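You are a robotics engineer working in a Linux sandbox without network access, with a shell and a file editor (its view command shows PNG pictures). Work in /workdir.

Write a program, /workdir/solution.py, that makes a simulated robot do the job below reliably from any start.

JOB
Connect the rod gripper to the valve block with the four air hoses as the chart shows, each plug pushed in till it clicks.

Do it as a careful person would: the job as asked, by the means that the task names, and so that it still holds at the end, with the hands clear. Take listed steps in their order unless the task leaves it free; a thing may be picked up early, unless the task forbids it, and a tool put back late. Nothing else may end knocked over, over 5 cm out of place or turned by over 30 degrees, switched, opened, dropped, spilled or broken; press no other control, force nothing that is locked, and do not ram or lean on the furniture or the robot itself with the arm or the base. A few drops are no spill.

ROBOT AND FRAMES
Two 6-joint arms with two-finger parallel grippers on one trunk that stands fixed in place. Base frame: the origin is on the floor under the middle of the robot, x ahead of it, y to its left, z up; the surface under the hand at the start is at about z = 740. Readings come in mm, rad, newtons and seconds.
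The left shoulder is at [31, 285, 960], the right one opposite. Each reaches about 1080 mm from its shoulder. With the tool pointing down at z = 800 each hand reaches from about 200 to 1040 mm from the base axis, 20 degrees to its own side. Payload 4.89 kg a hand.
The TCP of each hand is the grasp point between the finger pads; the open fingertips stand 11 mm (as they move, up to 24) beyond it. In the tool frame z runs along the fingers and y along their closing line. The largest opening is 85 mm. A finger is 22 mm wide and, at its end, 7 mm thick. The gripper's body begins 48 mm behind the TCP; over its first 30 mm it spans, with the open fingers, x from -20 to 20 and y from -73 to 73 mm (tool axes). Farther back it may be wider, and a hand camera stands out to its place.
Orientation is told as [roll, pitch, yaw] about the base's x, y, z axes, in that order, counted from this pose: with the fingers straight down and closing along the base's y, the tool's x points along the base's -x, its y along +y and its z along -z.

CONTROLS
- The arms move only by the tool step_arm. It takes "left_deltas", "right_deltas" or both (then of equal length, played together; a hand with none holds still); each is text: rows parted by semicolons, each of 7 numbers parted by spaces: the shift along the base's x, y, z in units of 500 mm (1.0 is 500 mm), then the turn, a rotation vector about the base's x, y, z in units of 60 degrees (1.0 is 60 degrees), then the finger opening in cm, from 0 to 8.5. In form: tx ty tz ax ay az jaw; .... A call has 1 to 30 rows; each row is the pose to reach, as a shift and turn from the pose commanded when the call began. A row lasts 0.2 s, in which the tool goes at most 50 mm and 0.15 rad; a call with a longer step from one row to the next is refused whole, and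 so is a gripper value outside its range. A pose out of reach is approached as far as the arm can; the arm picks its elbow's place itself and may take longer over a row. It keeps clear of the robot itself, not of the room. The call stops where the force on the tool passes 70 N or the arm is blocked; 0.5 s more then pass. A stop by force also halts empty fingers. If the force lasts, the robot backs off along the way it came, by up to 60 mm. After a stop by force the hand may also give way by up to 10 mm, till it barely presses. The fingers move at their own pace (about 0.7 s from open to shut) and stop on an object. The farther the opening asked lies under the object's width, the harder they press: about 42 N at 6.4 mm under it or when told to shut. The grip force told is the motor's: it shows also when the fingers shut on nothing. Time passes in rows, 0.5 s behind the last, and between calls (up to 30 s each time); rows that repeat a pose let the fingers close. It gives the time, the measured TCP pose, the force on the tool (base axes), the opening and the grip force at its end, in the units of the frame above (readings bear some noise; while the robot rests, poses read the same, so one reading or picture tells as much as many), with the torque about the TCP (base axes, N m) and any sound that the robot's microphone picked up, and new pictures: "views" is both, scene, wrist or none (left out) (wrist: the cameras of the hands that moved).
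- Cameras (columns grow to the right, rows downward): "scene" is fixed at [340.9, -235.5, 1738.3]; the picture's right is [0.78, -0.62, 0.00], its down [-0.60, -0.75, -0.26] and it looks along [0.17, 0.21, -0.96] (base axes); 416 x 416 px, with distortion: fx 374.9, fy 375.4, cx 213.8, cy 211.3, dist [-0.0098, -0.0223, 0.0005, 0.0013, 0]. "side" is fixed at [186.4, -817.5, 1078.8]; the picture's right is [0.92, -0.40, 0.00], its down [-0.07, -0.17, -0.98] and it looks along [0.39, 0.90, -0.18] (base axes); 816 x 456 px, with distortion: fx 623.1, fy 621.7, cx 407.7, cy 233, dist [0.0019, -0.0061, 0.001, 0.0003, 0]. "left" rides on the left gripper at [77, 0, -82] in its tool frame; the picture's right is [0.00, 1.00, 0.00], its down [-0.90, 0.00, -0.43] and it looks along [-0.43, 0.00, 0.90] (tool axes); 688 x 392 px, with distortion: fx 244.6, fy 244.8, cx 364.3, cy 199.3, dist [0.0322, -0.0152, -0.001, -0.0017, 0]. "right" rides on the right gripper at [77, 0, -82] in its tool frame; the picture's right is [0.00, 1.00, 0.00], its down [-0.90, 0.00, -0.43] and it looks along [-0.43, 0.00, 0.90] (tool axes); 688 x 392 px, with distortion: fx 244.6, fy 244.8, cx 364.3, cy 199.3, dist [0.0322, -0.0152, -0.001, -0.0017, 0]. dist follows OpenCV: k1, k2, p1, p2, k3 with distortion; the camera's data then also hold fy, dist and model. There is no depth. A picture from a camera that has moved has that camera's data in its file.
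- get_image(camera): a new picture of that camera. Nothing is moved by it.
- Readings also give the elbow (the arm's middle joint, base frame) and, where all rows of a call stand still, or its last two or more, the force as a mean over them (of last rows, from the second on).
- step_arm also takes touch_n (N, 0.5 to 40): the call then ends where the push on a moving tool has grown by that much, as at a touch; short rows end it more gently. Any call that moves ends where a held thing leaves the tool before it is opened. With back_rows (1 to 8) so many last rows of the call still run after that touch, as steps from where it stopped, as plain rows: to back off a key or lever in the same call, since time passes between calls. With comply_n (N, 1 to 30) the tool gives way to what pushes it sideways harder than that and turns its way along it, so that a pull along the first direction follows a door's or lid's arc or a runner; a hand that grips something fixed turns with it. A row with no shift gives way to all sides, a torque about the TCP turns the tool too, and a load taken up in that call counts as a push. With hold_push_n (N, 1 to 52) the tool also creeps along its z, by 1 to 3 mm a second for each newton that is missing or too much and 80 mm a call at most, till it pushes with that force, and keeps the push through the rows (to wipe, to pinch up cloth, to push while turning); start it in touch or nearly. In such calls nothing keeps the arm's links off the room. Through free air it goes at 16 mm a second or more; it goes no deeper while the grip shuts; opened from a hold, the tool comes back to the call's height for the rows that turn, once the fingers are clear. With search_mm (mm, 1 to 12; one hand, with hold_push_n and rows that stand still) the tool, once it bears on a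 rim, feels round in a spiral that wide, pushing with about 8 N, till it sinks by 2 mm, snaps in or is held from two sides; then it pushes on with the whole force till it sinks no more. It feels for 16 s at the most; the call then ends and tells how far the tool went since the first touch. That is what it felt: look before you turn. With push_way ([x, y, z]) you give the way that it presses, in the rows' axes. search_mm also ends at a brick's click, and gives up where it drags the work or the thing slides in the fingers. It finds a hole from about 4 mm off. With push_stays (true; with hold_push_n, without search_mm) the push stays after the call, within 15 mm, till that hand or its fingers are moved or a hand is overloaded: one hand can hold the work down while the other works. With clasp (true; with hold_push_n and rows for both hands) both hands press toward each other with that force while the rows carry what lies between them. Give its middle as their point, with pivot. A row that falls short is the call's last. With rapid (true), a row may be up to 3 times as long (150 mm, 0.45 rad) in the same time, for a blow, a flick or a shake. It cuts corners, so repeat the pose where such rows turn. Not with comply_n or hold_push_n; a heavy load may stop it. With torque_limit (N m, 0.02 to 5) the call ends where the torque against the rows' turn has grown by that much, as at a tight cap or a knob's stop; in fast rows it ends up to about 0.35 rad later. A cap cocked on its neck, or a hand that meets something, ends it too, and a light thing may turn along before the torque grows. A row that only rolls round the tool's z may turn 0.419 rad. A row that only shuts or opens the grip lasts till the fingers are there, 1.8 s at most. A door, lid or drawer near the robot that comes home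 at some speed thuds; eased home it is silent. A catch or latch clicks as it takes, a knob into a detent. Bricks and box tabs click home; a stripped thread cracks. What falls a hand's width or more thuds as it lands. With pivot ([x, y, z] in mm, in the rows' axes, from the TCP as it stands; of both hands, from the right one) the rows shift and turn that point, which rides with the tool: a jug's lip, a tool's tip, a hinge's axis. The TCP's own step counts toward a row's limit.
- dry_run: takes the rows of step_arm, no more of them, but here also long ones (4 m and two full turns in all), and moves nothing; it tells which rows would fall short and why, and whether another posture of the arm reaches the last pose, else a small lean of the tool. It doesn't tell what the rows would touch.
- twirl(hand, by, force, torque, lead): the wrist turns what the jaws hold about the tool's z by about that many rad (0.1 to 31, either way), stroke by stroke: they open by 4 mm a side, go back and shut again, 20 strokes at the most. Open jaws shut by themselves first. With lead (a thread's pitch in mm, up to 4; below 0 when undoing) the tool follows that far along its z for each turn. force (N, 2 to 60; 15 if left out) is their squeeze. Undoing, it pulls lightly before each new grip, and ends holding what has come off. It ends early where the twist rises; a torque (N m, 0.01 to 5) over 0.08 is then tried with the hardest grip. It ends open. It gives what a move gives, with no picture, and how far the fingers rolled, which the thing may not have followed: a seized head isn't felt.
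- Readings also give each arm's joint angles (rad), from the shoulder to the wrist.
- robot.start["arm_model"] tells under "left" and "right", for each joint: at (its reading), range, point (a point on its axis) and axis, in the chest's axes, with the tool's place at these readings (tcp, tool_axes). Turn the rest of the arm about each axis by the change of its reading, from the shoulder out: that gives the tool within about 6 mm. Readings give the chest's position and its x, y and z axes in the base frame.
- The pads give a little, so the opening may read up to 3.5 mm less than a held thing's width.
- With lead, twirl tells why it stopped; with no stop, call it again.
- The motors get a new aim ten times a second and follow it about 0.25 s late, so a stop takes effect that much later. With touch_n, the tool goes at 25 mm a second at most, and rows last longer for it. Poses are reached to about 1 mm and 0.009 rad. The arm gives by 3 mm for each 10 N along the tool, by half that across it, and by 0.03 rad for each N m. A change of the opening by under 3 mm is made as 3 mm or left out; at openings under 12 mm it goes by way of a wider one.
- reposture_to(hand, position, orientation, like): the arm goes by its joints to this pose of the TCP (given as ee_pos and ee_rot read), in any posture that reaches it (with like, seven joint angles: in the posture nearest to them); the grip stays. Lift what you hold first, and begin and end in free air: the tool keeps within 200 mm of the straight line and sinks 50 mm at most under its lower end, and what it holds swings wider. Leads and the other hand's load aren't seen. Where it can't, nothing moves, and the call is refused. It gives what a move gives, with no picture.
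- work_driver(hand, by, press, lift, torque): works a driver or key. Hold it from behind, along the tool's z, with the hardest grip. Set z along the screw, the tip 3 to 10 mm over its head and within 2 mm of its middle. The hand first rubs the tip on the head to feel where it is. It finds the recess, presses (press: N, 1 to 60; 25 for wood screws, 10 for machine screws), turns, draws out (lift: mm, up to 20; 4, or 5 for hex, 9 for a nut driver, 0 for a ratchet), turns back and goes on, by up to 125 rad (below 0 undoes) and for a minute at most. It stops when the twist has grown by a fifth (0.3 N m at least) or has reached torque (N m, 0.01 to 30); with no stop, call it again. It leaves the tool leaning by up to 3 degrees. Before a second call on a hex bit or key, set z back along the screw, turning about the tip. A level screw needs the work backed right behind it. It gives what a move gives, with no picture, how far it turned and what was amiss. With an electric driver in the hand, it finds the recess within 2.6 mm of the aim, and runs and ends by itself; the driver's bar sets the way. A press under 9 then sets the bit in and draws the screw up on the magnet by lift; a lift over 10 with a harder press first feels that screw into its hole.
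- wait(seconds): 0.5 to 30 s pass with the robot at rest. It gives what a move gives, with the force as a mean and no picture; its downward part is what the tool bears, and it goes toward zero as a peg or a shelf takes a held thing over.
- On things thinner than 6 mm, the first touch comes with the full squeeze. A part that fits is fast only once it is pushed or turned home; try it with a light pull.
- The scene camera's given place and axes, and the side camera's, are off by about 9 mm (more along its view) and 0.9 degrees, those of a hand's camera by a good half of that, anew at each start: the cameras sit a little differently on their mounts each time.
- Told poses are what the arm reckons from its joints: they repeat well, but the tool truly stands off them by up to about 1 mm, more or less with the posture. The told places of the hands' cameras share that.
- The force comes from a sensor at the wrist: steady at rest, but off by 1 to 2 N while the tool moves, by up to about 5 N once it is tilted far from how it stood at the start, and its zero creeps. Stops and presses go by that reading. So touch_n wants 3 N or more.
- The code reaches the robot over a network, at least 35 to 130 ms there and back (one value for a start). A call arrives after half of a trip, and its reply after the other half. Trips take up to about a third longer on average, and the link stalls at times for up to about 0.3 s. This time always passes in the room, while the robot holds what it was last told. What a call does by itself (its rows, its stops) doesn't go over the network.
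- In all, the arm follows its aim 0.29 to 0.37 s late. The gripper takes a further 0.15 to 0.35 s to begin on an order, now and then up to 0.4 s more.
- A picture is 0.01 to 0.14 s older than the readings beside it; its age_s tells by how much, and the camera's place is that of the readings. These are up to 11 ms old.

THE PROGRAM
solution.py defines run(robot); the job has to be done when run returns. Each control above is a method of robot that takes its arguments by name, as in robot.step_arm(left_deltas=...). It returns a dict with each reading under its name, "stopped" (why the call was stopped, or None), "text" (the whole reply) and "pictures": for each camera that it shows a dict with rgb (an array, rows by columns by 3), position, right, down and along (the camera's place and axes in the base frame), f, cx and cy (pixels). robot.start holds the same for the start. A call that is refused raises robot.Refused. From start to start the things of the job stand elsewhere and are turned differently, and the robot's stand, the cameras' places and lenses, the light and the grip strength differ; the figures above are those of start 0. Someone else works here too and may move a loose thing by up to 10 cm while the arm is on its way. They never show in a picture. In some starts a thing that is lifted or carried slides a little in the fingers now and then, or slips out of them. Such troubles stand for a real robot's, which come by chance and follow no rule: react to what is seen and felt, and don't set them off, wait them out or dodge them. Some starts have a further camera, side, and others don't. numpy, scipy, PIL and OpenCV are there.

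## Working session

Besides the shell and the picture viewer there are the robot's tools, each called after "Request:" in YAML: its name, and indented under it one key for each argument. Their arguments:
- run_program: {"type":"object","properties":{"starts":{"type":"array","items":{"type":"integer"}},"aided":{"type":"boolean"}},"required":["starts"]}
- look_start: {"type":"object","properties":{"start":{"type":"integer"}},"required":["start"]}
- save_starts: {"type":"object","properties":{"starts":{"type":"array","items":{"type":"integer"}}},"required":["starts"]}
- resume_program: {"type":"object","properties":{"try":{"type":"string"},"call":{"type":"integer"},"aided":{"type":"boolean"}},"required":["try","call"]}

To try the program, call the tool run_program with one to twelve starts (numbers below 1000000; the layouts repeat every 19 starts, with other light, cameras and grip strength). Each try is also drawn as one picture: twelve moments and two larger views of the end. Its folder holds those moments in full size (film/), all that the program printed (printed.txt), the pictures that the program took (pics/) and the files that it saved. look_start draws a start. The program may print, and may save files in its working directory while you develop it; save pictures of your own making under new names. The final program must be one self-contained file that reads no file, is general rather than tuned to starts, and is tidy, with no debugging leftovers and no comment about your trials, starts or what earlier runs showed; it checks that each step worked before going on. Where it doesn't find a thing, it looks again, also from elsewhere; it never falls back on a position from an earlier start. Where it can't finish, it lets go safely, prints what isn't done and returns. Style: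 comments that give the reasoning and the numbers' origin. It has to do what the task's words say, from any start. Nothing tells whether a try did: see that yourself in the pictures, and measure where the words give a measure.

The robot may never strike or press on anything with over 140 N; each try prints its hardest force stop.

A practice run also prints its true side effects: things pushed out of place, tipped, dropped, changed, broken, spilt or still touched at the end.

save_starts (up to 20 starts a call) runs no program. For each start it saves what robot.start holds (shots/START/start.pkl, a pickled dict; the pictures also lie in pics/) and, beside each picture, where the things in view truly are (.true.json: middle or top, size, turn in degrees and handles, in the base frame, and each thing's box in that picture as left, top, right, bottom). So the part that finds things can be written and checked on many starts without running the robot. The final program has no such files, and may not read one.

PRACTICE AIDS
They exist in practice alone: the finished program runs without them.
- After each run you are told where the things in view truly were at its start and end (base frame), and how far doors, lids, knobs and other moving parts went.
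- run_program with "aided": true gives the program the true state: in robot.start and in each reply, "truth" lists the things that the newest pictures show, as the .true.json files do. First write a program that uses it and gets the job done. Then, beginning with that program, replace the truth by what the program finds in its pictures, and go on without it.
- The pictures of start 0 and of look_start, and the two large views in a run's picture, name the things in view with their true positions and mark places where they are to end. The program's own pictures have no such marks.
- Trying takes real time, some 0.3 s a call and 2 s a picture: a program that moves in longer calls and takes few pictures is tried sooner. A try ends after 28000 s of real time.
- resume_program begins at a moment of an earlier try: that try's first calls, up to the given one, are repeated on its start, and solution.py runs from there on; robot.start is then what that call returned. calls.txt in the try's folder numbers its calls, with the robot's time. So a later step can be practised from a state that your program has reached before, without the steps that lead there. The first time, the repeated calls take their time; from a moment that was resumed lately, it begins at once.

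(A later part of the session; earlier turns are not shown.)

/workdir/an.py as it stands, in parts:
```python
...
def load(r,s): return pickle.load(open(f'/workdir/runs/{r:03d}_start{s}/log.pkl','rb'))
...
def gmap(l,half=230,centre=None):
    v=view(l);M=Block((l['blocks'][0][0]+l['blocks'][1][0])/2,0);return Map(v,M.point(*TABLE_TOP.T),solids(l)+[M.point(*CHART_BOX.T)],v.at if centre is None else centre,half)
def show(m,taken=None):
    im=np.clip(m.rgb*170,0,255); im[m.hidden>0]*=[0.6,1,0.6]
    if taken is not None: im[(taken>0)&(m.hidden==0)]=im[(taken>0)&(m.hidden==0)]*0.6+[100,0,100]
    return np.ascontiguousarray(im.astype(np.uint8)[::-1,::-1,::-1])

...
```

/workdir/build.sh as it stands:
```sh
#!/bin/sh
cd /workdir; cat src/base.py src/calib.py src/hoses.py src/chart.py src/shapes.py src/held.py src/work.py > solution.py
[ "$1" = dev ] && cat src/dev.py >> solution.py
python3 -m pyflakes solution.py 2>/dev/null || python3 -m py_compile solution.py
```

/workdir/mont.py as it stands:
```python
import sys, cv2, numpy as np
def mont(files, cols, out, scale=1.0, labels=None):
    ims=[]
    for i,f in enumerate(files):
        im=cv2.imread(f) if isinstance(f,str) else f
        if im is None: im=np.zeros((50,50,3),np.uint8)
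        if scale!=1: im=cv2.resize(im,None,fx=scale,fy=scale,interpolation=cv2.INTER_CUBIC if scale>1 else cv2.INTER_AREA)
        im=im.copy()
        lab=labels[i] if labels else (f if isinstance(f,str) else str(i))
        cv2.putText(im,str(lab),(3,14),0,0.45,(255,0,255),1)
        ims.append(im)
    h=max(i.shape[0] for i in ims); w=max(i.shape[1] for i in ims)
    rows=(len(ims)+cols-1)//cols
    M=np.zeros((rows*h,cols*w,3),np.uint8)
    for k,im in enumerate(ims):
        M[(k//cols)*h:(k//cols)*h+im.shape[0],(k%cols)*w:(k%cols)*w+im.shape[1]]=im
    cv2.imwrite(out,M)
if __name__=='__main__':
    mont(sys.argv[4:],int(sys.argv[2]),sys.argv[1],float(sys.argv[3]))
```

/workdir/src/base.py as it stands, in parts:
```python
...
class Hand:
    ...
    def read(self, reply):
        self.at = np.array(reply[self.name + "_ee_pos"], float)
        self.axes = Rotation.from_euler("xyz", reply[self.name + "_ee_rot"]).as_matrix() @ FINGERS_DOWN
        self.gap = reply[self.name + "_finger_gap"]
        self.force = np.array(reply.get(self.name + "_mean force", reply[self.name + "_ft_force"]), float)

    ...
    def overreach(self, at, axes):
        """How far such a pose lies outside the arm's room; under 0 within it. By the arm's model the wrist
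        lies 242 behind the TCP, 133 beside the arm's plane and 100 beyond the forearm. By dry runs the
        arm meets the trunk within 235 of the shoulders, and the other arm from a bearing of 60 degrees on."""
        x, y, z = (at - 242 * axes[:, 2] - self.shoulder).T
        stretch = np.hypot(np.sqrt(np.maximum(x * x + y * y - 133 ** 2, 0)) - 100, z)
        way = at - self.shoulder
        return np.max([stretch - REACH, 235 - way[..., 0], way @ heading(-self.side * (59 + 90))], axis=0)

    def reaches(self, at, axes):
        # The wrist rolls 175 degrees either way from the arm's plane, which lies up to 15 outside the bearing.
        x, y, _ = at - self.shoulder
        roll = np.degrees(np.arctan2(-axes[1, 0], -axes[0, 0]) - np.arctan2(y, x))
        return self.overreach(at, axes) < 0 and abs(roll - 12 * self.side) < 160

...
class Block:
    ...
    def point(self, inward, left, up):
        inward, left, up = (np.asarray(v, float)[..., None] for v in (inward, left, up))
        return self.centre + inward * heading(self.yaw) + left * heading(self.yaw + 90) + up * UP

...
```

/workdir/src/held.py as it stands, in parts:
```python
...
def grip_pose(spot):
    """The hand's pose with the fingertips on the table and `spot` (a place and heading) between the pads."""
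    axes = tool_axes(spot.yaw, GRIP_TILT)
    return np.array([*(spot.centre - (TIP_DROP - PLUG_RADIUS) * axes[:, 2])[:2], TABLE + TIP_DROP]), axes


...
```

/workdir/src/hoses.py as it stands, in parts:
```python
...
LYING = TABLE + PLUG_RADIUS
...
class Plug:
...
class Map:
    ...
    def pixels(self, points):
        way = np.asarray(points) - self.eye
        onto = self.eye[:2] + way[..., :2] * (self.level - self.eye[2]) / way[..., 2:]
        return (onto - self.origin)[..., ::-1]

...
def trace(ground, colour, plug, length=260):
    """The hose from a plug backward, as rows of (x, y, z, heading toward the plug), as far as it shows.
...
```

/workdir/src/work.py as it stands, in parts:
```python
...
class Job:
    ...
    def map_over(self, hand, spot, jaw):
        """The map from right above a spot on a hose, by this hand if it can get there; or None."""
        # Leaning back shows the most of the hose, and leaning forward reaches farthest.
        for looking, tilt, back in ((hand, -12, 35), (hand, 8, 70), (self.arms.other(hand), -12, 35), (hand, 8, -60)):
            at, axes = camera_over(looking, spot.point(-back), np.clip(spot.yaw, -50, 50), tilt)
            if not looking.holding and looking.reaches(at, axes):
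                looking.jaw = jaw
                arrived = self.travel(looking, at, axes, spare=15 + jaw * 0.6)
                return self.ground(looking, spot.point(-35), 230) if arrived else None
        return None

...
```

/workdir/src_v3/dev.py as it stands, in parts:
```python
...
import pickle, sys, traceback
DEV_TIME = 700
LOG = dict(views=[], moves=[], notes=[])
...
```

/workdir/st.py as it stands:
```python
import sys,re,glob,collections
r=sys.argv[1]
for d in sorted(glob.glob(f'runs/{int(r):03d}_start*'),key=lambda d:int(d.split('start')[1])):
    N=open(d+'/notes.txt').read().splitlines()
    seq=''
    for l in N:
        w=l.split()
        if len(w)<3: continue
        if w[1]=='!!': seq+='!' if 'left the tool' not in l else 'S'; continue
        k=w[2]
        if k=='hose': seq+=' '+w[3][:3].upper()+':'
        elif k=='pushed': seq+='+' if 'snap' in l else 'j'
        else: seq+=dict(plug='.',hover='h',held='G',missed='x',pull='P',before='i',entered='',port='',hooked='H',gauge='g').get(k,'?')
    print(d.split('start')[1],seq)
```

View /workdir/v/a.png

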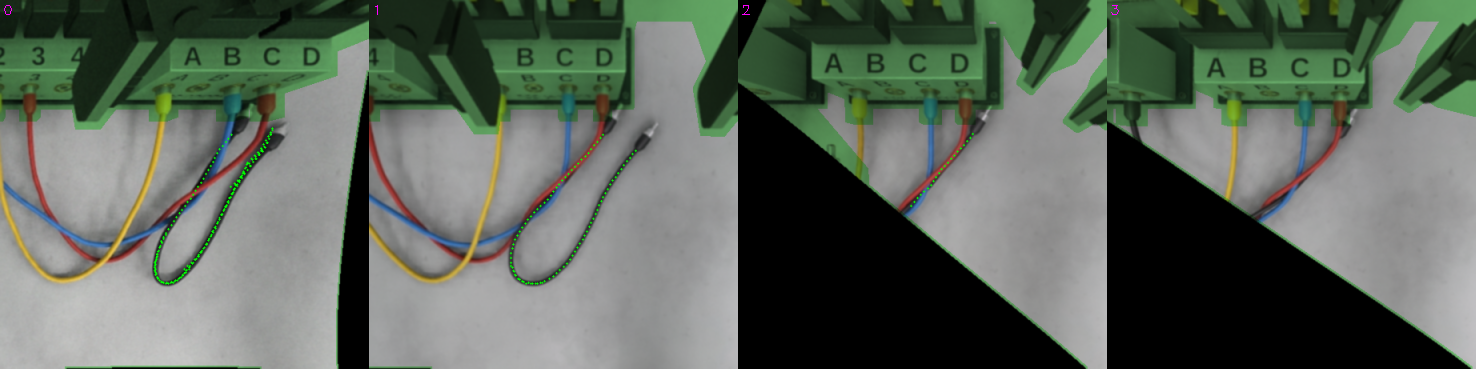

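```bash
cd /workdir && sed -i 's/(hand, 8, -60))/(hand, -12, -60))/' src/work.py && sed -i 's/DEV_TIME = 700/DEV_TIME = 850/' src/dev.py && ./build.sh dev
```

```text
(no output)
```

Request:
run_program:
  starts: [0,1,2,3,5,7,8,9,10,12,14,16]
  aided: true

```text
start 0: the program ran to its end; ended at 618 s after 406 calls; force stops 0; side effects: none; picture: runs/015_start0/film.png
truly, at the start (base frame, mm): blue air hose middle [420.0, -87.0, 745.0]; blue hose plug middle [552.0, -45.0, 747.0], turned -82.0 degrees; blue hose plug middle [553.0, -92.0, 747.0], turned -81.0 degrees; yellow air hose middle [499.0, 233.0, 743.0]; yellow hose plug middle [634.0, 217.0, 747.0], turned -106.0 degrees; yellow hose plug middle [623.0, 176.0, 747.0], turned -106.0 degrees; red air hose middle [435.0, 65.0, 743.0]; red hose plug middle [569.0, 40.0, 747.0], turned -109.0 degrees; red hose plug middle [555.0, 0.0, 747.0], turned -109.0 degrees; black air hose middle [455.0, -151.0, 745.0]; black hose plug middle [582.0, -194.0, 747.0], turned -117.0 degrees; black hose plug middle [573.0, -210.0, 747.0], turned -109.0 degrees; hose chart middle [896.0, -37.0, 928.0], turned -87.0 degrees
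truly, at the end (base frame, mm): blue air hose middle [544.0, -39.0, 765.0]; blue hose plug middle [657.0, 118.0, 786.0], turned -87.0 degrees; blue hose plug middle [657.0, -181.0, 786.0], turned -92.0 degrees; yellow air hose middle [528.0, -12.0, 766.0]; yellow hose plug middle [657.0, 81.0, 786.0], turned -90.0 degrees; yellow hose plug middle [657.0, -105.0, 786.0], turned -90.0 degrees; red air hose middle [542.0, -70.0, 763.0]; red hose plug middle [657.0, 43.0, 786.0], turned -90.0 degrees; red hose plug middle [656.0, -218.0, 786.0], turned -94.0 degrees; black air hose middle [541.0, -71.0, 776.0]; black hose plug middle [657.0, -143.0, 786.0], turned -90.0 degrees; black hose plug middle [657.0, 5.0, 786.0], turned -90.0 degrees
All four hoses are connected.

start 1: the program ran to its end; ended at 325 s after 236 calls; force stops 0; side effects: none; picture: runs/015_start1/film.png
truly, at the start (base frame, mm): blue air hose middle [461.0, -104.0, 745.0]; blue hose plug middle [597.0, -100.0, 747.0], turned -97.0 degrees; blue hose plug middle [591.0, -141.0, 747.0], turned -98.0 degrees; yellow air hose middle [409.0, 173.0, 743.0]; yellow hose plug middle [534.0, 120.0, 747.0], turned -122.0 degrees; yellow hose plug middle [512.0, 84.0, 747.0], turned -122.0 degrees; red air hose middle [455.0, -43.0, 745.0]; red hose plug middle [588.0, -8.0, 747.0], turned -84.0 degrees; red hose plug middle [589.0, -48.0, 747.0], turned -83.0 degrees; black air hose middle [380.0, -224.0, 743.0]; black hose plug middle [515.0, -229.0, 747.0], turned -101.0 degrees; black hose plug middle [507.0, -270.0, 747.0], turned -101.0 degrees; hose chart middle [890.0, 65.0, 928.0], turned -85.0 degrees
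truly, at the end (base frame, mm): blue air hose middle [546.0, -30.0, 763.0]; blue hose plug middle [657.0, 119.0, 786.0], turned -89.0 degrees; blue hose plug middle [657.0, -181.0, 786.0], turned -91.0 degrees; yellow air hose middle [528.0, -12.0, 765.0]; yellow hose plug middle [657.0, 81.0, 786.0], turned -89.0 degrees; yellow hose plug middle [657.0, -105.0, 786.0], turned -90.0 degrees; red air hose middle [538.0, -89.0, 764.0]; red hose plug middle [657.0, 42.0, 786.0], turned -89.0 degrees; red hose plug middle [657.0, -219.0, 786.0], turned -91.0 degrees; black air hose middle [526.0, -67.0, 766.0]; black hose plug middle [657.0, 5.0, 786.0], turned -90.0 degrees; black hose plug middle [657.0, -143.0, 786.0], turned -90.0 degrees; hose chart middle [890.0, 65.0, 928.0], turned -85.0 degrees
All four hoses are connected.

start 2: the program ran to its end; ended at 440 s after 318 calls; force stops 0; side effects: none; picture: runs/015_start2/film.png
truly, at the start (base frame, mm): blue air hose middle [320.0, -156.0, 746.0]; blue hose plug middle [438.0, -115.0, 747.0], turned -62.0 degrees; blue hose plug middle [460.0, -150.0, 747.0], turned -63.0 degrees; yellow air hose middle [364.0, 203.0, 743.0]; yellow hose plug middle [484.0, 139.0, 747.0], turned -127.0 degrees; yellow hose plug middle [458.0, 105.0, 747.0], turned -127.0 degrees; red air hose middle [308.0, -8.0, 743.0]; red hose plug middle [439.0, 28.0, 747.0], turned -84.0 degrees; red hose plug middle [444.0, -14.0, 747.0], turned -84.0 degrees; black air hose middle [266.0, -218.0, 743.0]; black hose plug middle [391.0, -200.0, 747.0], turned -95.0 degrees; black hose plug middle [408.0, -233.0, 747.0], turned -90.0 degrees; hose chart middle [799.0, -80.0, 928.0], turned -86.0 degrees
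truly, at the end (base frame, mm): blue air hose middle [447.0, -23.0, 767.0]; blue hose plug middle [557.0, 119.0, 786.0], turned -89.0 degrees; blue hose plug middle [557.0, -181.0, 786.0], turned -90.0 degrees; yellow air hose middle [428.0, -17.0, 766.0]; yellow hose plug middle [557.0, 80.0, 786.0], turned -89.0 degrees; yellow hose plug middle [557.0, -105.0, 786.0], turned -90.0 degrees; red air hose middle [440.0, -71.0, 764.0]; red hose plug middle [556.0, 42.0, 786.0], turned -89.0 degrees; red hose plug middle [556.0, -219.0, 786.0], turned -92.0 degrees; black air hose middle [427.0, -65.0, 765.0]; black hose plug middle [557.0, 5.0, 786.0], turned -90.0 degrees; black hose plug middle [557.0, -143.0, 786.0], turned -90.0 degrees
All four hoses are connected.

start 3: the program ran to its end; ended at 598 s after 388 calls; force stops 0; side effects: none; picture: runs/015_start3/film.png
truly, at the start (base frame, mm): blue air hose middle [333.0, 21.0, 743.0]; blue hose plug middle [453.0, 61.0, 747.0], turned -85.0 degrees; blue hose plug middle [471.0, 44.0, 747.0], turned -75.0 degrees; yellow air hose middle [341.0, 288.0, 743.0]; yellow hose plug middle [476.0, 298.0, 747.0], turned -95.0 degrees; yellow hose plug middle [473.0, 256.0, 747.0], turned -95.0 degrees; red air hose middle [344.0, 174.0, 745.0]; red hose plug middle [474.0, 174.0, 748.0], turned 96.0 degrees; red hose plug middle [449.0, 100.0, 747.0], turned 51.0 degrees; black air hose middle [315.0, -103.0, 743.0]; black hose plug middle [434.0, -38.0, 747.0], turned -70.0 degrees; black hose plug middle [448.0, -78.0, 747.0], turned -70.0 degrees; hose chart middle [846.0, 98.0, 928.0], turned -91.0 degrees
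truly, at the end (base frame, mm): blue air hose middle [494.0, 117.0, 771.0]; blue hose plug middle [607.0, 269.0, 786.0], turned -89.0 degrees; blue hose plug middle [607.0, -31.0, 786.0], turned -91.0 degrees; yellow air hose middle [478.0, 139.0, 765.0]; yellow hose plug middle [606.0, 231.0, 786.0], turned -90.0 degrees; yellow hose plug middle [607.0, 45.0, 786.0], turned -90.0 degrees; red air hose middle [488.0, 76.0, 775.0]; red hose plug middle [606.0, -68.0, 786.0], turned 88.0 degrees; red hose plug middle [605.0, 193.0, 786.0], turned 92.0 degrees; black air hose middle [475.0, 82.0, 776.0]; black hose plug middle [607.0, 155.0, 786.0], turned -89.0 degrees; black hose plug middle [607.0, 7.0, 786.0], turned -91.0 degrees
All four hoses are connected.

start 5: the program ran to its end; ended at 856 s after 533 calls; force stops 0; side effects: none; picture: runs/015_start5/film.png
truly, at the start (base frame, mm): blue air hose middle [364.0, -127.0, 745.0]; blue hose plug middle [482.0, -53.0, 747.0], turned -66.0 degrees; blue hose plug middle [490.0, -95.0, 747.0], turned -66.0 degrees; yellow air hose middle [391.0, 166.0, 743.0]; yellow hose plug middle [527.0, 172.0, 747.0], turned -96.0 degrees; yellow hose plug middle [522.0, 130.0, 747.0], turned -96.0 degrees; red air hose middle [406.0, 17.0, 743.0]; red hose plug middle [533.0, 68.0, 747.0], turned -77.0 degrees; red hose plug middle [542.0, 27.0, 747.0], turned -77.0 degrees; black air hose middle [390.0, -206.0, 745.0]; black hose plug middle [520.0, -198.0, 747.0], turned -95.0 degrees; black hose plug middle [526.0, -233.0, 747.0], turned -94.0 degrees; hose chart middle [829.0, -58.0, 928.0], turned -88.0 degrees
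truly, at the end (base frame, mm): blue air hose middle [497.0, 10.0, 768.0]; blue hose plug middle [607.0, 168.0, 786.0], turned -87.0 degrees; blue hose plug middle [607.0, -131.0, 786.0], turned -92.0 degrees; yellow air hose middle [496.0, 78.0, 763.0]; yellow hose plug middle [607.0, 131.0, 786.0], turned -91.0 degrees; yellow hose plug middle [607.0, -55.0, 786.0], turned -92.0 degrees; red air hose middle [490.0, -31.0, 761.0]; red hose plug middle [607.0, 93.0, 786.0], turned -90.0 degrees; red hose plug middle [607.0, -169.0, 786.0], turned -93.0 degrees; black air hose middle [492.0, -21.0, 769.0]; black hose plug middle [607.0, -93.0, 786.0], turned -91.0 degrees; black hose plug middle [607.0, 55.0, 786.0], turned -90.0 degrees; hose chart middle [829.0, -58.0, 928.0], turned -88.0 degrees
Stopped: dev cap
All four hoses are connected.

start 7: the program ran to its end; ended at 362 s after 257 calls; force stops 0; side effects: none; picture: runs/015_start7/film.png
truly, at the start (base frame, mm): blue air hose middle [273.0, 8.0, 743.0]; blue hose plug middle [408.0, 51.0, 747.0], turned -84.0 degrees; blue hose plug middle [406.0, -32.0, 747.0], turned -94.0 degrees; yellow air hose middle [370.0, 230.0, 743.0]; yellow hose plug middle [504.0, 251.0, 747.0], turned -90.0 degrees; yellow hose plug middle [504.0, 209.0, 747.0], turned -90.0 degrees; red air hose middle [333.0, 20.0, 745.0]; red hose plug middle [460.0, 75.0, 747.0], turned -78.0 degrees; red hose plug middle [474.0, -4.0, 747.0], turned -90.0 degrees; black air hose middle [353.0, -230.0, 743.0]; black hose plug middle [487.0, -209.0, 747.0], turned -90.0 degrees; black hose plug middle [487.0, -251.0, 747.0], turned -90.0 degrees; hose chart middle [787.0, -28.0, 928.0], turned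 -95.0 degrees
truly, at the end (base frame, mm): blue air hose middle [446.0, 19.0, 763.0]; blue hose plug middle [557.0, 169.0, 786.0], turned -89.0 degrees; blue hose plug middle [557.0, -131.0, 786.0], turned -91.0 degrees; yellow air hose middle [428.0, 38.0, 767.0]; yellow hose plug middle [557.0, 131.0, 786.0], turned -90.0 degrees; yellow hose plug middle [557.0, -55.0, 786.0], turned -90.0 degrees; red air hose middle [437.0, -40.0, 764.0]; red hose plug middle [557.0, 92.0, 786.0], turned -88.0 degrees; red hose plug middle [557.0, -169.0, 786.0], turned -90.0 degrees; black air hose middle [427.0, -17.0, 765.0]; black hose plug middle [557.0, 55.0, 786.0], turned -90.0 degrees; black hose plug middle [557.0, -93.0, 786.0], turned -90.0 degrees
All four hoses are connected.

start 8: the program ran to its end; ended at 677 s after 445 calls; force stops 0; side effects: none; picture: runs/015_start8/film.png
truly, at the start (base frame, mm): blue air hose middle [301.0, -3.0, 743.0]; blue hose plug middle [425.0, 52.0, 747.0], turned -75.0 degrees; blue hose plug middle [436.0, 11.0, 747.0], turned -75.0 degrees; yellow air hose middle [356.0, 242.0, 743.0]; yellow hose plug middle [491.0, 252.0, 747.0], turned -95.0 degrees; yellow hose plug middle [488.0, 210.0, 747.0], turned -95.0 degrees; red air hose middle [343.0, 149.0, 743.0]; red hose plug middle [478.0, 165.0, 747.0], turned -92.0 degrees; red hose plug middle [476.0, 123.0, 747.0], turned -92.0 degrees; black air hose middle [384.0, -50.0, 743.0]; black hose plug middle [509.0, 8.0, 747.0], turned -84.0 degrees; black hose plug middle [513.0, -34.0, 747.0], turned -84.0 degrees; hose chart middle [776.0, -10.0, 928.0], turned -92.0 degrees
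truly, at the end (base frame, mm): blue air hose middle [448.0, 57.0, 769.0]; blue hose plug middle [557.0, 218.0, 786.0], turned -87.0 degrees; blue hose plug middle [557.0, -81.0, 786.0], turned -90.0 degrees; yellow air hose middle [428.0, 90.0, 766.0]; yellow hose plug middle [557.0, 181.0, 786.0], turned -89.0 degrees; yellow hose plug middle [557.0, -5.0, 786.0], turned -91.0 degrees; red air hose middle [439.0, 26.0, 766.0]; red hose plug middle [555.0, 142.0, 786.0], turned -88.0 degrees; red hose plug middle [555.0, -119.0, 786.0], turned -92.0 degrees; black air hose middle [428.0, 17.0, 762.0]; black hose plug middle [557.0, 105.0, 786.0], turned -90.0 degrees; black hose plug middle [557.0, -43.0, 786.0], turned -91.0 degrees; hose chart middle [776.0, -10.0, 928.0], turned -92.0 degrees
All four hoses are connected.

start 9: the program ran to its end; ended at 862 s after 543 calls; force stops 0; side effects: none; picture: runs/015_start9/film.png
truly, at the start (base frame, mm): blue air hose middle [370.0, -47.0, 743.0]; blue hose plug middle [501.0, -89.0, 747.0], turned -118.0 degrees; blue hose plug middle [480.0, -120.0, 747.0], turned -111.0 degrees; yellow air hose middle [408.0, 152.0, 743.0]; yellow hose plug middle [543.0, 139.0, 747.0], turned -104.0 degrees; yellow hose plug middle [532.0, 98.0, 747.0], turned -104.0 degrees; red air hose middle [412.0, 15.0, 746.0]; red hose plug middle [546.0, 46.0, 747.0], turned -83.0 degrees; red hose plug middle [545.0, 10.0, 747.0], turned -82.0 degrees; black air hose middle [486.0, -168.0, 743.0]; black hose plug middle [601.0, -96.0, 747.0], turned -67.0 degrees; black hose plug middle [617.0, -135.0, 747.0], turned -67.0 degrees
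truly, at the end (base frame, mm): blue air hose middle [545.0, -31.0, 764.0]; blue hose plug middle [657.0, 118.0, 786.0], turned -89.0 degrees; blue hose plug middle [657.0, -181.0, 786.0], turned -92.0 degrees; yellow air hose middle [528.0, -15.0, 766.0]; yellow hose plug middle [657.0, 80.0, 786.0], turned -89.0 degrees; yellow hose plug middle [657.0, -105.0, 786.0], turned -91.0 degrees; red air hose middle [544.0, 111.0, 765.0]; red hose plug middle [657.0, 43.0, 786.0], turned 88.0 degrees; red hose plug middle [445.0, 22.0, 748.0], turned -51.0 degrees; black air hose middle [530.0, -50.0, 761.0]; black hose plug middle [657.0, 5.0, 786.0], turned -90.0 degrees; black hose plug middle [657.0, -143.0, 786.0], turned -92.0 degrees; hose chart middle [871.0, -81.0, 928.0], turned -90.0 degrees
Stopped: dev cap
Not connected: the red hose at the right block

start 10: the program ran to its end; ended at 855 s after 525 calls; force stops 0; side effects: none; picture: runs/015_start10/film.png
truly, at the start (base frame, mm): blue air hose middle [347.0, -53.0, 743.0]; blue hose plug middle [466.0, 3.0, 747.0], turned -64.0 degrees; blue hose plug middle [484.0, -35.0, 747.0], turned -64.0 degrees; yellow air hose middle [331.0, 330.0, 743.0]; yellow hose plug middle [465.0, 311.0, 747.0], turned -107.0 degrees; yellow hose plug middle [453.0, 271.0, 747.0], turned -107.0 degrees; red air hose middle [387.0, 123.0, 743.0]; red hose plug middle [522.0, 105.0, 747.0], turned -107.0 degrees; red hose plug middle [510.0, 64.0, 747.0], turned -107.0 degrees; black air hose middle [308.0, -141.0, 743.0]; black hose plug middle [421.0, -66.0, 747.0], turned -65.0 degrees; black hose plug middle [439.0, -104.0, 747.0], turned -65.0 degrees; hose chart middle [791.0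, 232.0, 928.0], turned -89.0 degrees
truly, at the end (base frame, mm): blue air hose middle [447.0, 115.0, 765.0]; blue hose plug middle [557.0, 268.0, 786.0], turned -88.0 degrees; blue hose plug middle [557.0, -31.0, 786.0], turned -91.0 degrees; yellow air hose middle [412.0, 296.0, 757.0]; yellow hose plug middle [557.0, 231.0, 786.0], turned -91.0 degrees; yellow hose plug middle [378.0, 154.0, 747.0], turned -176.0 degrees; red air hose middle [441.0, 78.0, 764.0]; red hose plug middle [557.0, 193.0, 786.0], turned -91.0 degrees; red hose plug middle [557.0, -69.0, 786.0], turned -92.0 degrees; black air hose middle [427.0, 80.0, 765.0]; black hose plug middle [557.0, 155.0, 786.0], turned -90.0 degrees; black hose plug middle [557.0, 7.0, 786.0], turned -91.0 degrees; hose chart middle [791.0, 232.0, 928.0], turned -89.0 degrees
Stopped: dev cap
Not connected: the yellow hose at the right block

start 12: the program ran to its end; ended at 502 s after 323 calls; force stops 0; side effects: none; picture: runs/015_start12/film.png
truly, at the start (base frame, mm): blue air hose middle [521.0, -51.0, 743.0]; blue hose plug middle [655.0, -70.0, 747.0], turned -107.0 degrees; blue hose plug middle [642.0, -110.0, 747.0], turned -107.0 degrees; yellow air hose middle [535.0, 239.0, 743.0]; yellow hose plug middle [655.0, 303.0, 747.0], turned -70.0 degrees; yellow hose plug middle [669.0, 264.0, 747.0], turned -70.0 degrees; red air hose middle [524.0, 129.0, 743.0]; red hose plug middle [649.0, 181.0, 747.0], turned -76.0 degrees; red hose plug middle [659.0, 140.0, 747.0], turned -76.0 degrees; black air hose middle [407.0, -248.0, 743.0]; black hose plug middle [517.0, -169.0, 747.0], turned -63.0 degrees; black hose plug middle [536.0, -207.0, 747.0], turned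 -63.0 degrees; hose chart middle [928.0, -49.0, 928.0], turned -92.0 degrees
truly, at the end (base frame, mm): blue air hose middle [596.0, 9.0, 765.0]; blue hose plug middle [707.0, 168.0, 786.0], turned -88.0 degrees; blue hose plug middle [707.0, -131.0, 786.0], turned -91.0 degrees; yellow air hose middle [578.0, 34.0, 767.0]; yellow hose plug middle [707.0, 131.0, 786.0], turned -89.0 degrees; yellow hose plug middle [707.0, -55.0, 786.0], turned -90.0 degrees; red air hose middle [592.0, -17.0, 768.0]; red hose plug middle [707.0, 93.0, 786.0], turned -90.0 degrees; red hose plug middle [707.0, -169.0, 786.0], turned -92.0 degrees; black air hose middle [591.0, -63.0, 763.0]; black hose plug middle [707.0, 54.0, 786.0], turned -88.0 degrees; black hose plug middle [707.0, -93.0, 786.0], turned -90.0 degrees; hose chart middle [928.0, -49.0, 928.0], turned -92.0 degrees
All four hoses are connected.

start 14: the program ran to its end; ended at 480 s after 311 calls; force stops 0; side effects: none; picture: runs/015_start14/film.png
truly, at the start (base frame, mm): blue air hose middle [280.0, -71.0, 743.0]; blue hose plug middle [400.0, -42.0, 747.0], turned -92.0 degrees; blue hose plug middle [423.0, -72.0, 747.0], turned -83.0 degrees; yellow air hose middle [299.0, 114.0, 743.0]; yellow hose plug middle [426.0, 162.0, 747.0], turned -78.0 degrees; yellow hose plug middle [434.0, 121.0, 747.0], turned -78.0 degrees; red air hose middle [344.0, 6.0, 743.0]; red hose plug middle [477.0, 3.0, 747.0], turned -94.0 degrees; red hose plug middle [474.0, -39.0, 747.0], turned -95.0 degrees; black air hose middle [303.0, -222.0, 743.0]; black hose plug middle [432.0, -181.0, 747.0], turned -81.0 degrees; black hose plug middle [439.0, -222.0, 747.0], turned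 -81.0 degrees; hose chart middle [788.0, -109.0, 928.0], turned -86.0 degrees
truly, at the end (base frame, mm): blue air hose middle [446.0, -30.0, 763.0]; blue hose plug middle [557.0, 119.0, 786.0], turned -89.0 degrees; blue hose plug middle [557.0, -181.0, 786.0], turned -91.0 degrees; yellow air hose middle [428.0, -11.0, 765.0]; yellow hose plug middle [557.0, 81.0, 786.0], turned -90.0 degrees; yellow hose plug middle [557.0, -105.0, 786.0], turned -90.0 degrees; red air hose middle [438.0, -84.0, 764.0]; red hose plug middle [557.0, 43.0, 786.0], turned -89.0 degrees; red hose plug middle [557.0, -219.0, 786.0], turned -91.0 degrees; black air hose middle [426.0, -67.0, 767.0]; black hose plug middle [557.0, 5.0, 786.0], turned -90.0 degrees; black hose plug middle [557.0, -143.0, 786.0], turned -90.0 degrees; hose chart middle [788.0, -109.0, 928.0], turned -86.0 degrees
All four hoses are connected.

start 16: the program ran to its end; ended at 864 s after 544 calls; force stops 0; side effects: yellow hose gripper is still touched; yellow hose is still touched; picture: runs/015_start16/film.png
truly, at the start (base frame, mm): blue air hose middle [357.0, -19.0, 743.0]; blue hose plug middle [492.0, -18.0, 747.0], turned -99.0 degrees; blue hose plug middle [486.0, -59.0, 747.0], turned -99.0 degrees; yellow air hose middle [441.0, 214.0, 746.0]; yellow hose plug middle [566.0, 259.0, 747.0], turned -79.0 degrees; yellow hose plug middle [574.0, 241.0, 747.0], turned -71.0 degrees; red air hose middle [359.0, 131.0, 745.0]; red hose plug middle [487.0, 123.0, 747.0], turned -107.0 degrees; red hose plug middle [492.0, 91.0, 747.0], turned -96.0 degrees; black air hose middle [382.0, -219.0, 743.0]; black hose plug middle [517.0, -223.0, 747.0], turned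 -101.0 degrees; black hose plug middle [510.0, -265.0, 747.0], turned -101.0 degrees; hose chart middle [807.0, -10.0, 928.0], turned -93.0 degrees
truly, at the end (base frame, mm): blue air hose middle [444.0, 11.0, 771.0]; blue hose plug middle [556.0, 168.0, 785.0], turned -87.0 degrees; blue hose plug middle [557.0, -131.0, 785.0], turned -91.0 degrees; yellow air hose middle [397.0, 108.0, 853.0]; yellow hose plug middle [343.0, 171.0, 747.0], turned 113.0 degrees; yellow hose plug middle [398.0, 221.0, 1025.0], turned -41.0 degrees; red air hose middle [440.0, -25.0, 765.0]; red hose plug middle [557.0, 92.0, 786.0], turned -89.0 degrees; red hose plug middle [557.0, -168.0, 786.0], turned -93.0 degrees; black air hose middle [438.0, -13.0, 785.0]; black hose plug middle [557.0, 54.0, 786.0], turned -89.0 degrees; black hose plug middle [557.0, -93.0, 786.0], turned -91.0 degrees
Stopped: dev cap
Not connected: the yellow hose at the left block, the yellow hose at the right block
```

```bash
cd /workdir && cp -r src src_v4 && python st.py 15
```

```text
0  BLU:.hG.hGgi+gij+ RED:.hG.Px.hGggi+ RED:.P.P.P.hGgi+ YEL:.hG.hGgigigi+gi+ BLA:.Px.P.P.hG.P.Pxgij+ BLA:.hGgi+
1  RED:.hG.hGgi+gij+ BLU:.hG.hGgi+gij+ YEL:.hG.hGgij+gij+ BLA:.hG.hGgi+gi+
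2  RED:.hG.hGgi+gi+ BLU:.hG.h.PHHH BLA:.P.P.hG.h.hGgi+gi+ YEL:.hG.hGgi+gi+ BLU:.hG.P.hGgi+gij+
3  RED:.hGgij+ RED:.hGgij+ BLU:.P.hGHHH BLA:.hG.hGgi+gi+ BLU:.hG.hGgi+gij+ YEL:.P.P.P.P.P.hGgigi+ YEL:.P.hGgij+
5  RED:.hG.hGgij+gi+ YEL:.hG.hGgij+gi+ BLU:.P.hG.P.P.Px.Px.Pxgij+ BLU:.Px.P.Px.P.P BLU:.P.P.P.hGgijjjgijjjgij+ BLA:.Px.Px.Px.Px.Px.P.P.hG.gi+ BLA:.hGgij+
7  RED:.hG.h.hGgij+gi+ BLU:.hG.hGgi+gi+ BLA:.hG.hGgi+gij+ YEL:.hG.hGgij+gigigij+
8  BLA:.hG.P.hGgij+gij+ RED:.hG.hGgij+gi+ BLU:.P.hG.P.P.P.P.Pgij+ BLU:.P.P.Px.Px.Px YEL:.hG.hGgij+gij+ BLU:.P.P BLU:.P.hGgij+
9  BLA:.hG.hGgigigij+gi+ BLU:.P.hG.hGgij+gij+ YEL:.hG.hG.hGgigigij+gi+ RED:.P.P.P.P.P RED:.hGgij+ RED:.P.Px.P RED:.P.P.P!.P.P RED:.P.P.P.P.P
10  RED:.hG.hGgi+gij+ BLU:.hG.hGgi+gij+ BLA:.hG.hGgi+gi+ YEL:.P.P.P.P.P.hG.gi+ YEL:.P.P.P.P.P YEL:.P.P.P.P.P YEL:.P.P.P.P.P
12  BLU:.hG.hGgi+gi+ BLA:.hG.hG.hGgi+gi+ RED:.P.hG.P.hGgi+gi+ YEL:.hGgi+ YEL:.P YEL:.P.hGgi+
14  RED:.hG.hGgij+gi+ BLU:.P.hG.hGgij+gi+ YEL:.hG.hGgi+gi+ BLA:.P.P.P.P.hG.hGgi+gi+
16  BLU:.hG.hGgi+gij+ RED:.hG.Px.Px.h.P.hGgijjjgigij+gij+ BLA:.hG.hGgi+gi+ YEL:.P.P.P.hx.P YEL:.hGgijjjgijjjgijjj! YEL:.P.P.P.P.P.Px.Px.Px.hG.Px.Px.Px
```

```bash
cd /workdir && cat > pl.py <<'E'
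exec(open('/workdir/an.py').read())
import re
def pulls(r,s,colour='',a=0,b=9999):
    L=load(r,s); out=[]
    for x in L['notes']:
        w=x.split()
        if len(w)>3 and w[2]=='pull' and colour in w[3] and a<=int(w[0])<=b:
            f=[float(v) for v in re.findall(r'-?\d+\.?\d*',x.split('(',1)[1])]
            out.append(dict(n=int(w[0]),c=w[3],h=w[4],p=f[:3],k=int(f[4]),shift=np.array(f[6:9])))
    return L,out
def tile(L,u,half=170):
    l=[v for v in L['views'] if v['n']<=u['n'] and 'look_down' in ' '.join(v['who'])or v['n']<=u['n'] and 'map_over' in v['who'] and v['gap']<40][-1]
    p=Plug([*u['p'][:2],LYING],u['p'][2]); m=gmap(l,half,p.point(-40)); im=show(m); W=2*half
    def px(q): q=m.pixels(np.array([q[0],q[1],LYING])); return (W-int(q[0]),W-int(q[1]))
    h=trace(m,u['c'],p); cv2.arrowedLine(im,px(p.centre),px(p.centre+u['shift']),(0,255,0),1)
    if u['k']<len(h): cv2.circle(im,px(h[u['k']]),5,(255,255,255),1)
    return im
if __name__=='__main__':
    ims=[];labs=[]
    for a in sys.argv[1:]:
        r,s,c,lo,hi=a.split(':'); L,U=pulls(int(r),int(s),c,int(lo),int(hi))
        for u in U: ims.append(tile(L,u)); labs.append(f"{s} {u['n']} {u['h']} k{u['k']} {u['shift'][:2]}")
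    mont(ims,5,'v/a.png',0.9,labs)
E
python pl.py 15:10:yellow:0:400 15:14:black:0:999 15:3:yellow:0:999
```

```text
(no output)
```

View /workdir/v/a.png

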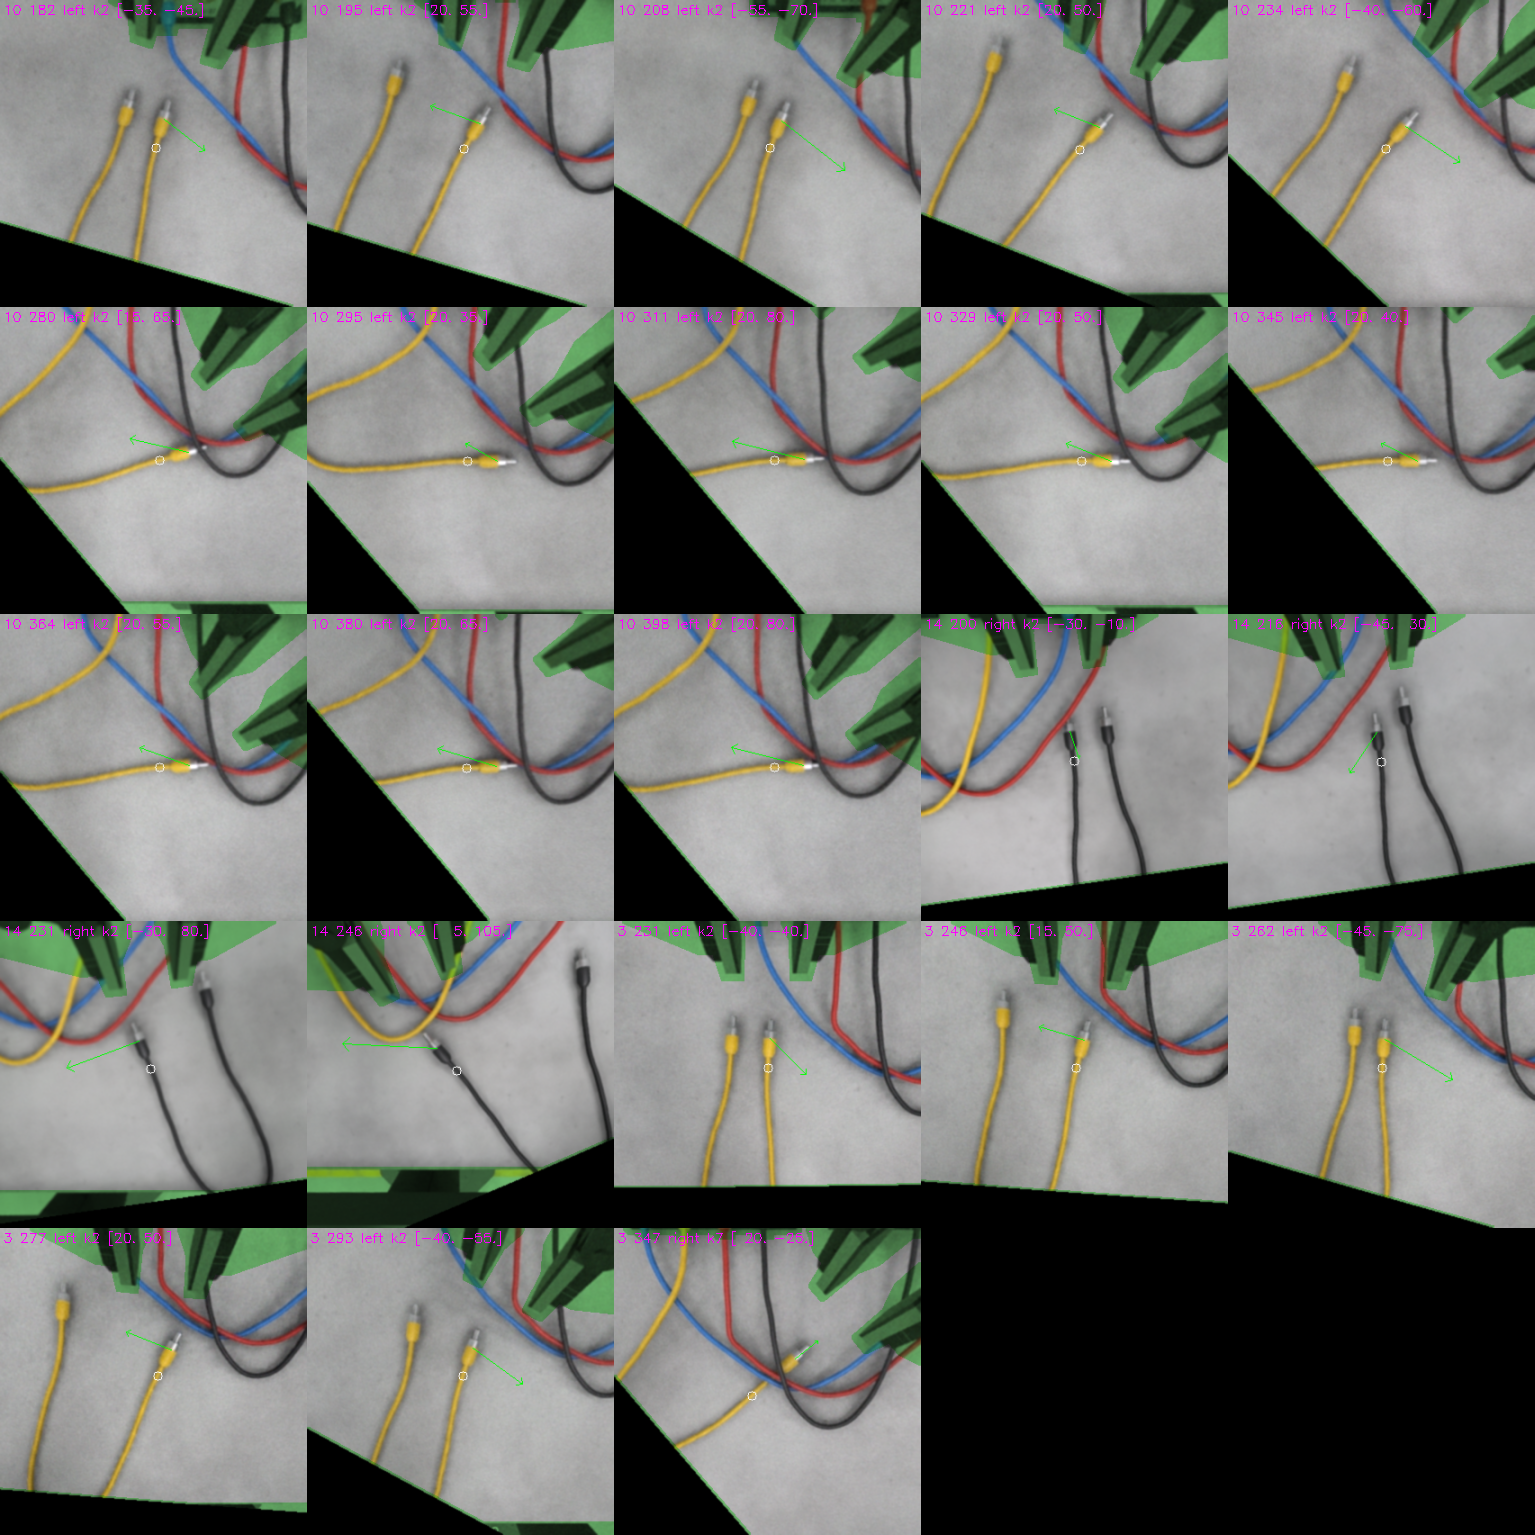

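```bash
cd /workdir && python - <<'E'
exec(open('/workdir/an.py').read())
S=pickle.load(open('shots/3/start.pkl','rb'))
for n,s in (('left',1),('right',-1)):
    h=Hand(n,s,S); print(h.shoulder)
at,ax=grip_pose(Plug([462,256,LYING],-4)); print(at,h.overreach(at,ax),h.reaches(at,ax))
E
grep -E "yellow" runs/015_start3/notes.txt | sed -n 3,8p | cut -c1-140
```

```text
[ 59.9 420.  960. ]
[  59.9 -420.   960. ]
[459.8 256.2 765.2] 5.475039144197645 False
83 t121 hose blue (470.1 44.6 18 s0.90) (454.9 56.5 8 s0.89) {'yellow': 277, 'blue': 299, 'black': 171}
123 t191 hose black (434.5 -34.4 23 s0.96) (450.6 -107.7 9 s0.95) {'yellow': 277, 'blue': 190, 'black': 321}
175 t267 hose blue (486.3 68.0 -36 s0.92) (522.9 210.6 -4 s0.91) {'yellow': 277, 'blue': 340}
228 t338 hose yellow (473.0 256.6 0 s0.88) (476.5 298.4 0 s0.88) {'yellow': 428}
231 t345 plug yellow right (473.0 256.3 -4 s0.97) 4.94 -0.25 21.50
231 t345 pull yellow left (473.0 256.3 -4 s0.97) 2 14.00 [-40.0, -40.0, 0.0]
```

```bash
cd /workdir && sed -i 's/arm meets the trunk within 235 of the shoulders, and the other arm from a bearing of 60 degrees on/arm meets the trunk within 205 of its first joint, and the other arm from a bearing of 67 degrees on/; s/235 - way\[..., 0\], way @ heading(-self.side \* (59 + 90))/205 - way[..., 0], way @ heading(-self.side * (66 + 90))/' src/base.py && grep -n "205" src/base.py && python pl.py 15:5:blue:0:999 15:5:black:0:999
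```

```text
116:        arm meets the trunk within 205 of its first joint, and the other arm from a bearing of 67 degrees on."""
120:        return np.max([stretch - REACH, 205 - way[..., 0], way @ heading(-self.side * (66 + 90))], axis=0)
```

View /workdir/v/a.png

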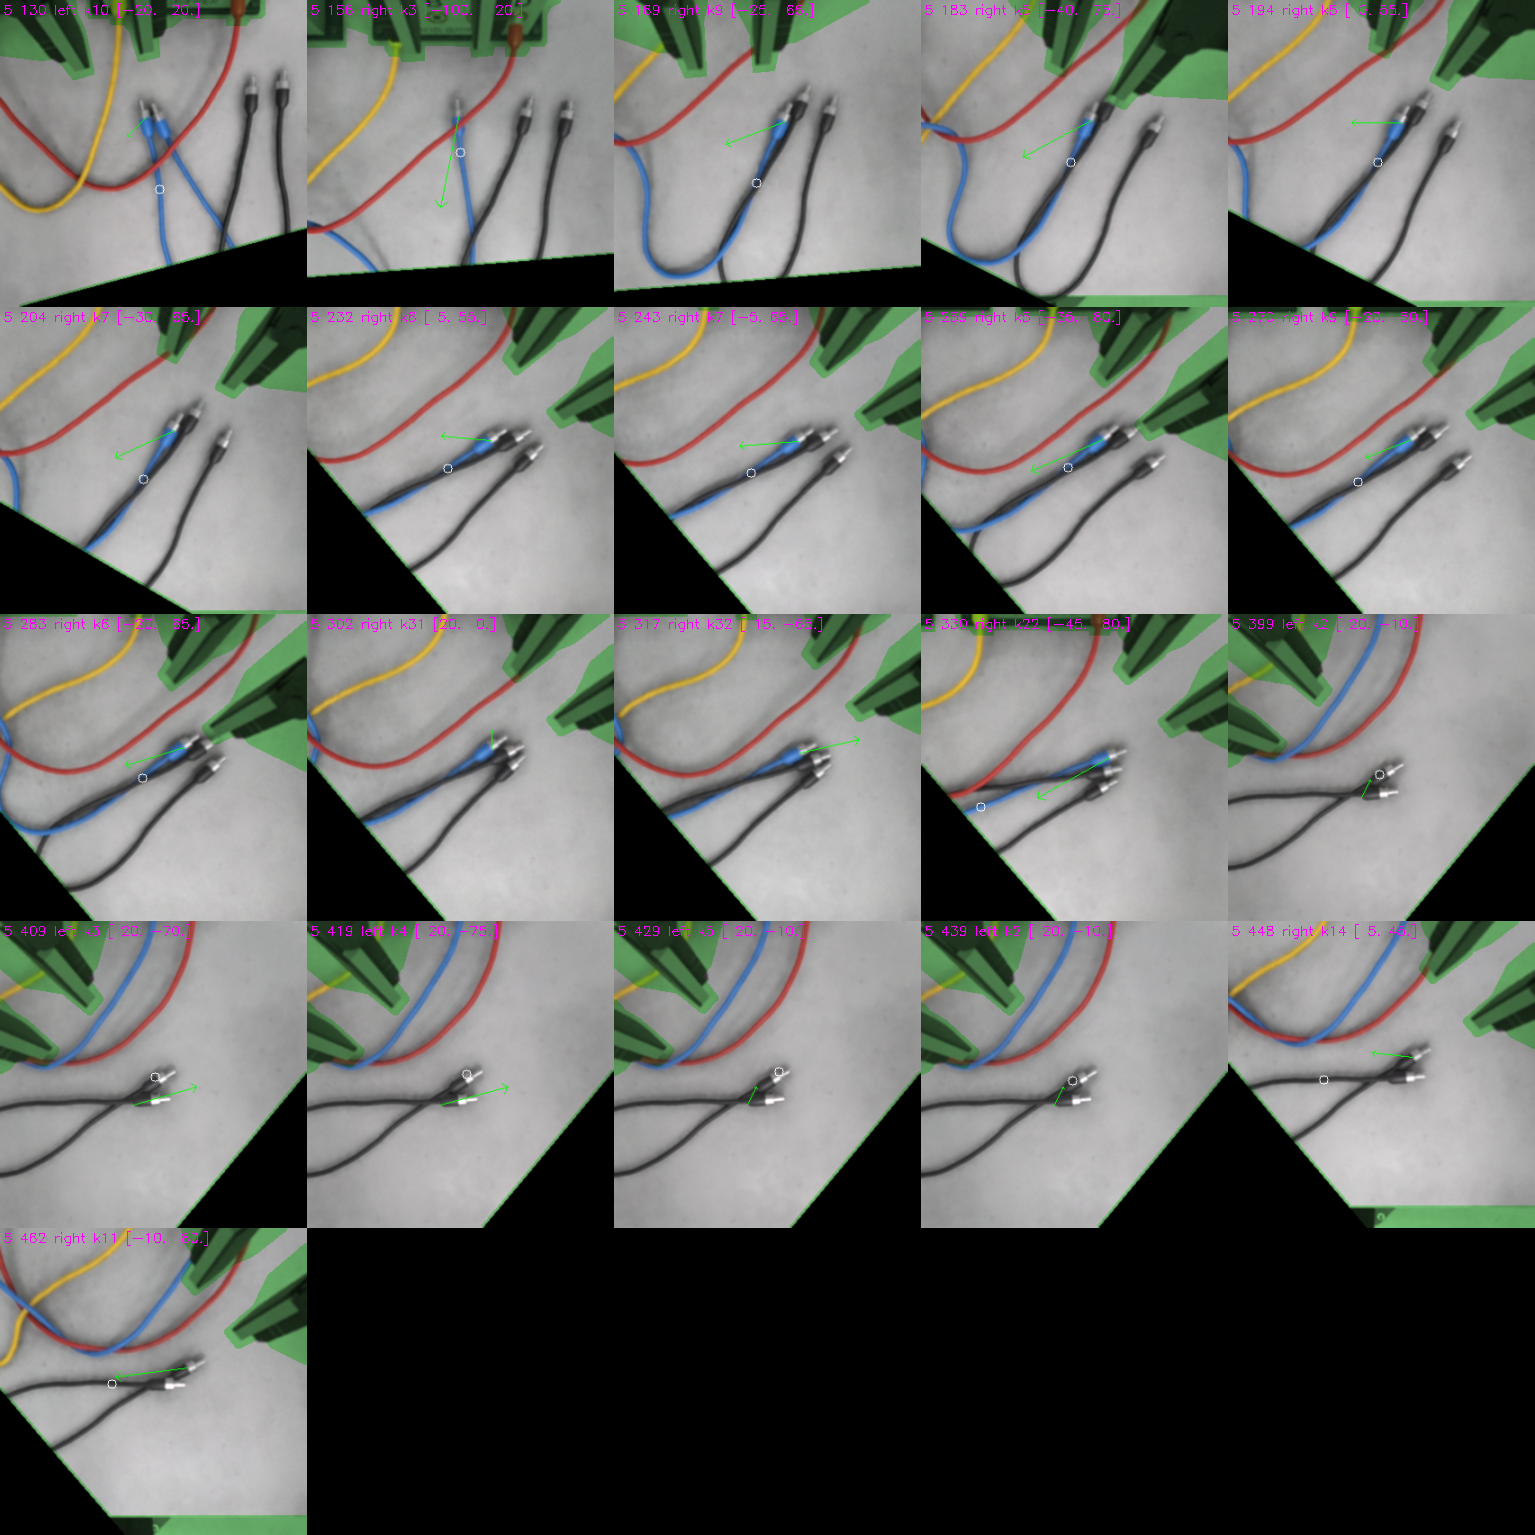

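```bash
cd /workdir && python pl.py 15:8:blue:0:999 15:9:red:0:430
```

```text
(no output)
```

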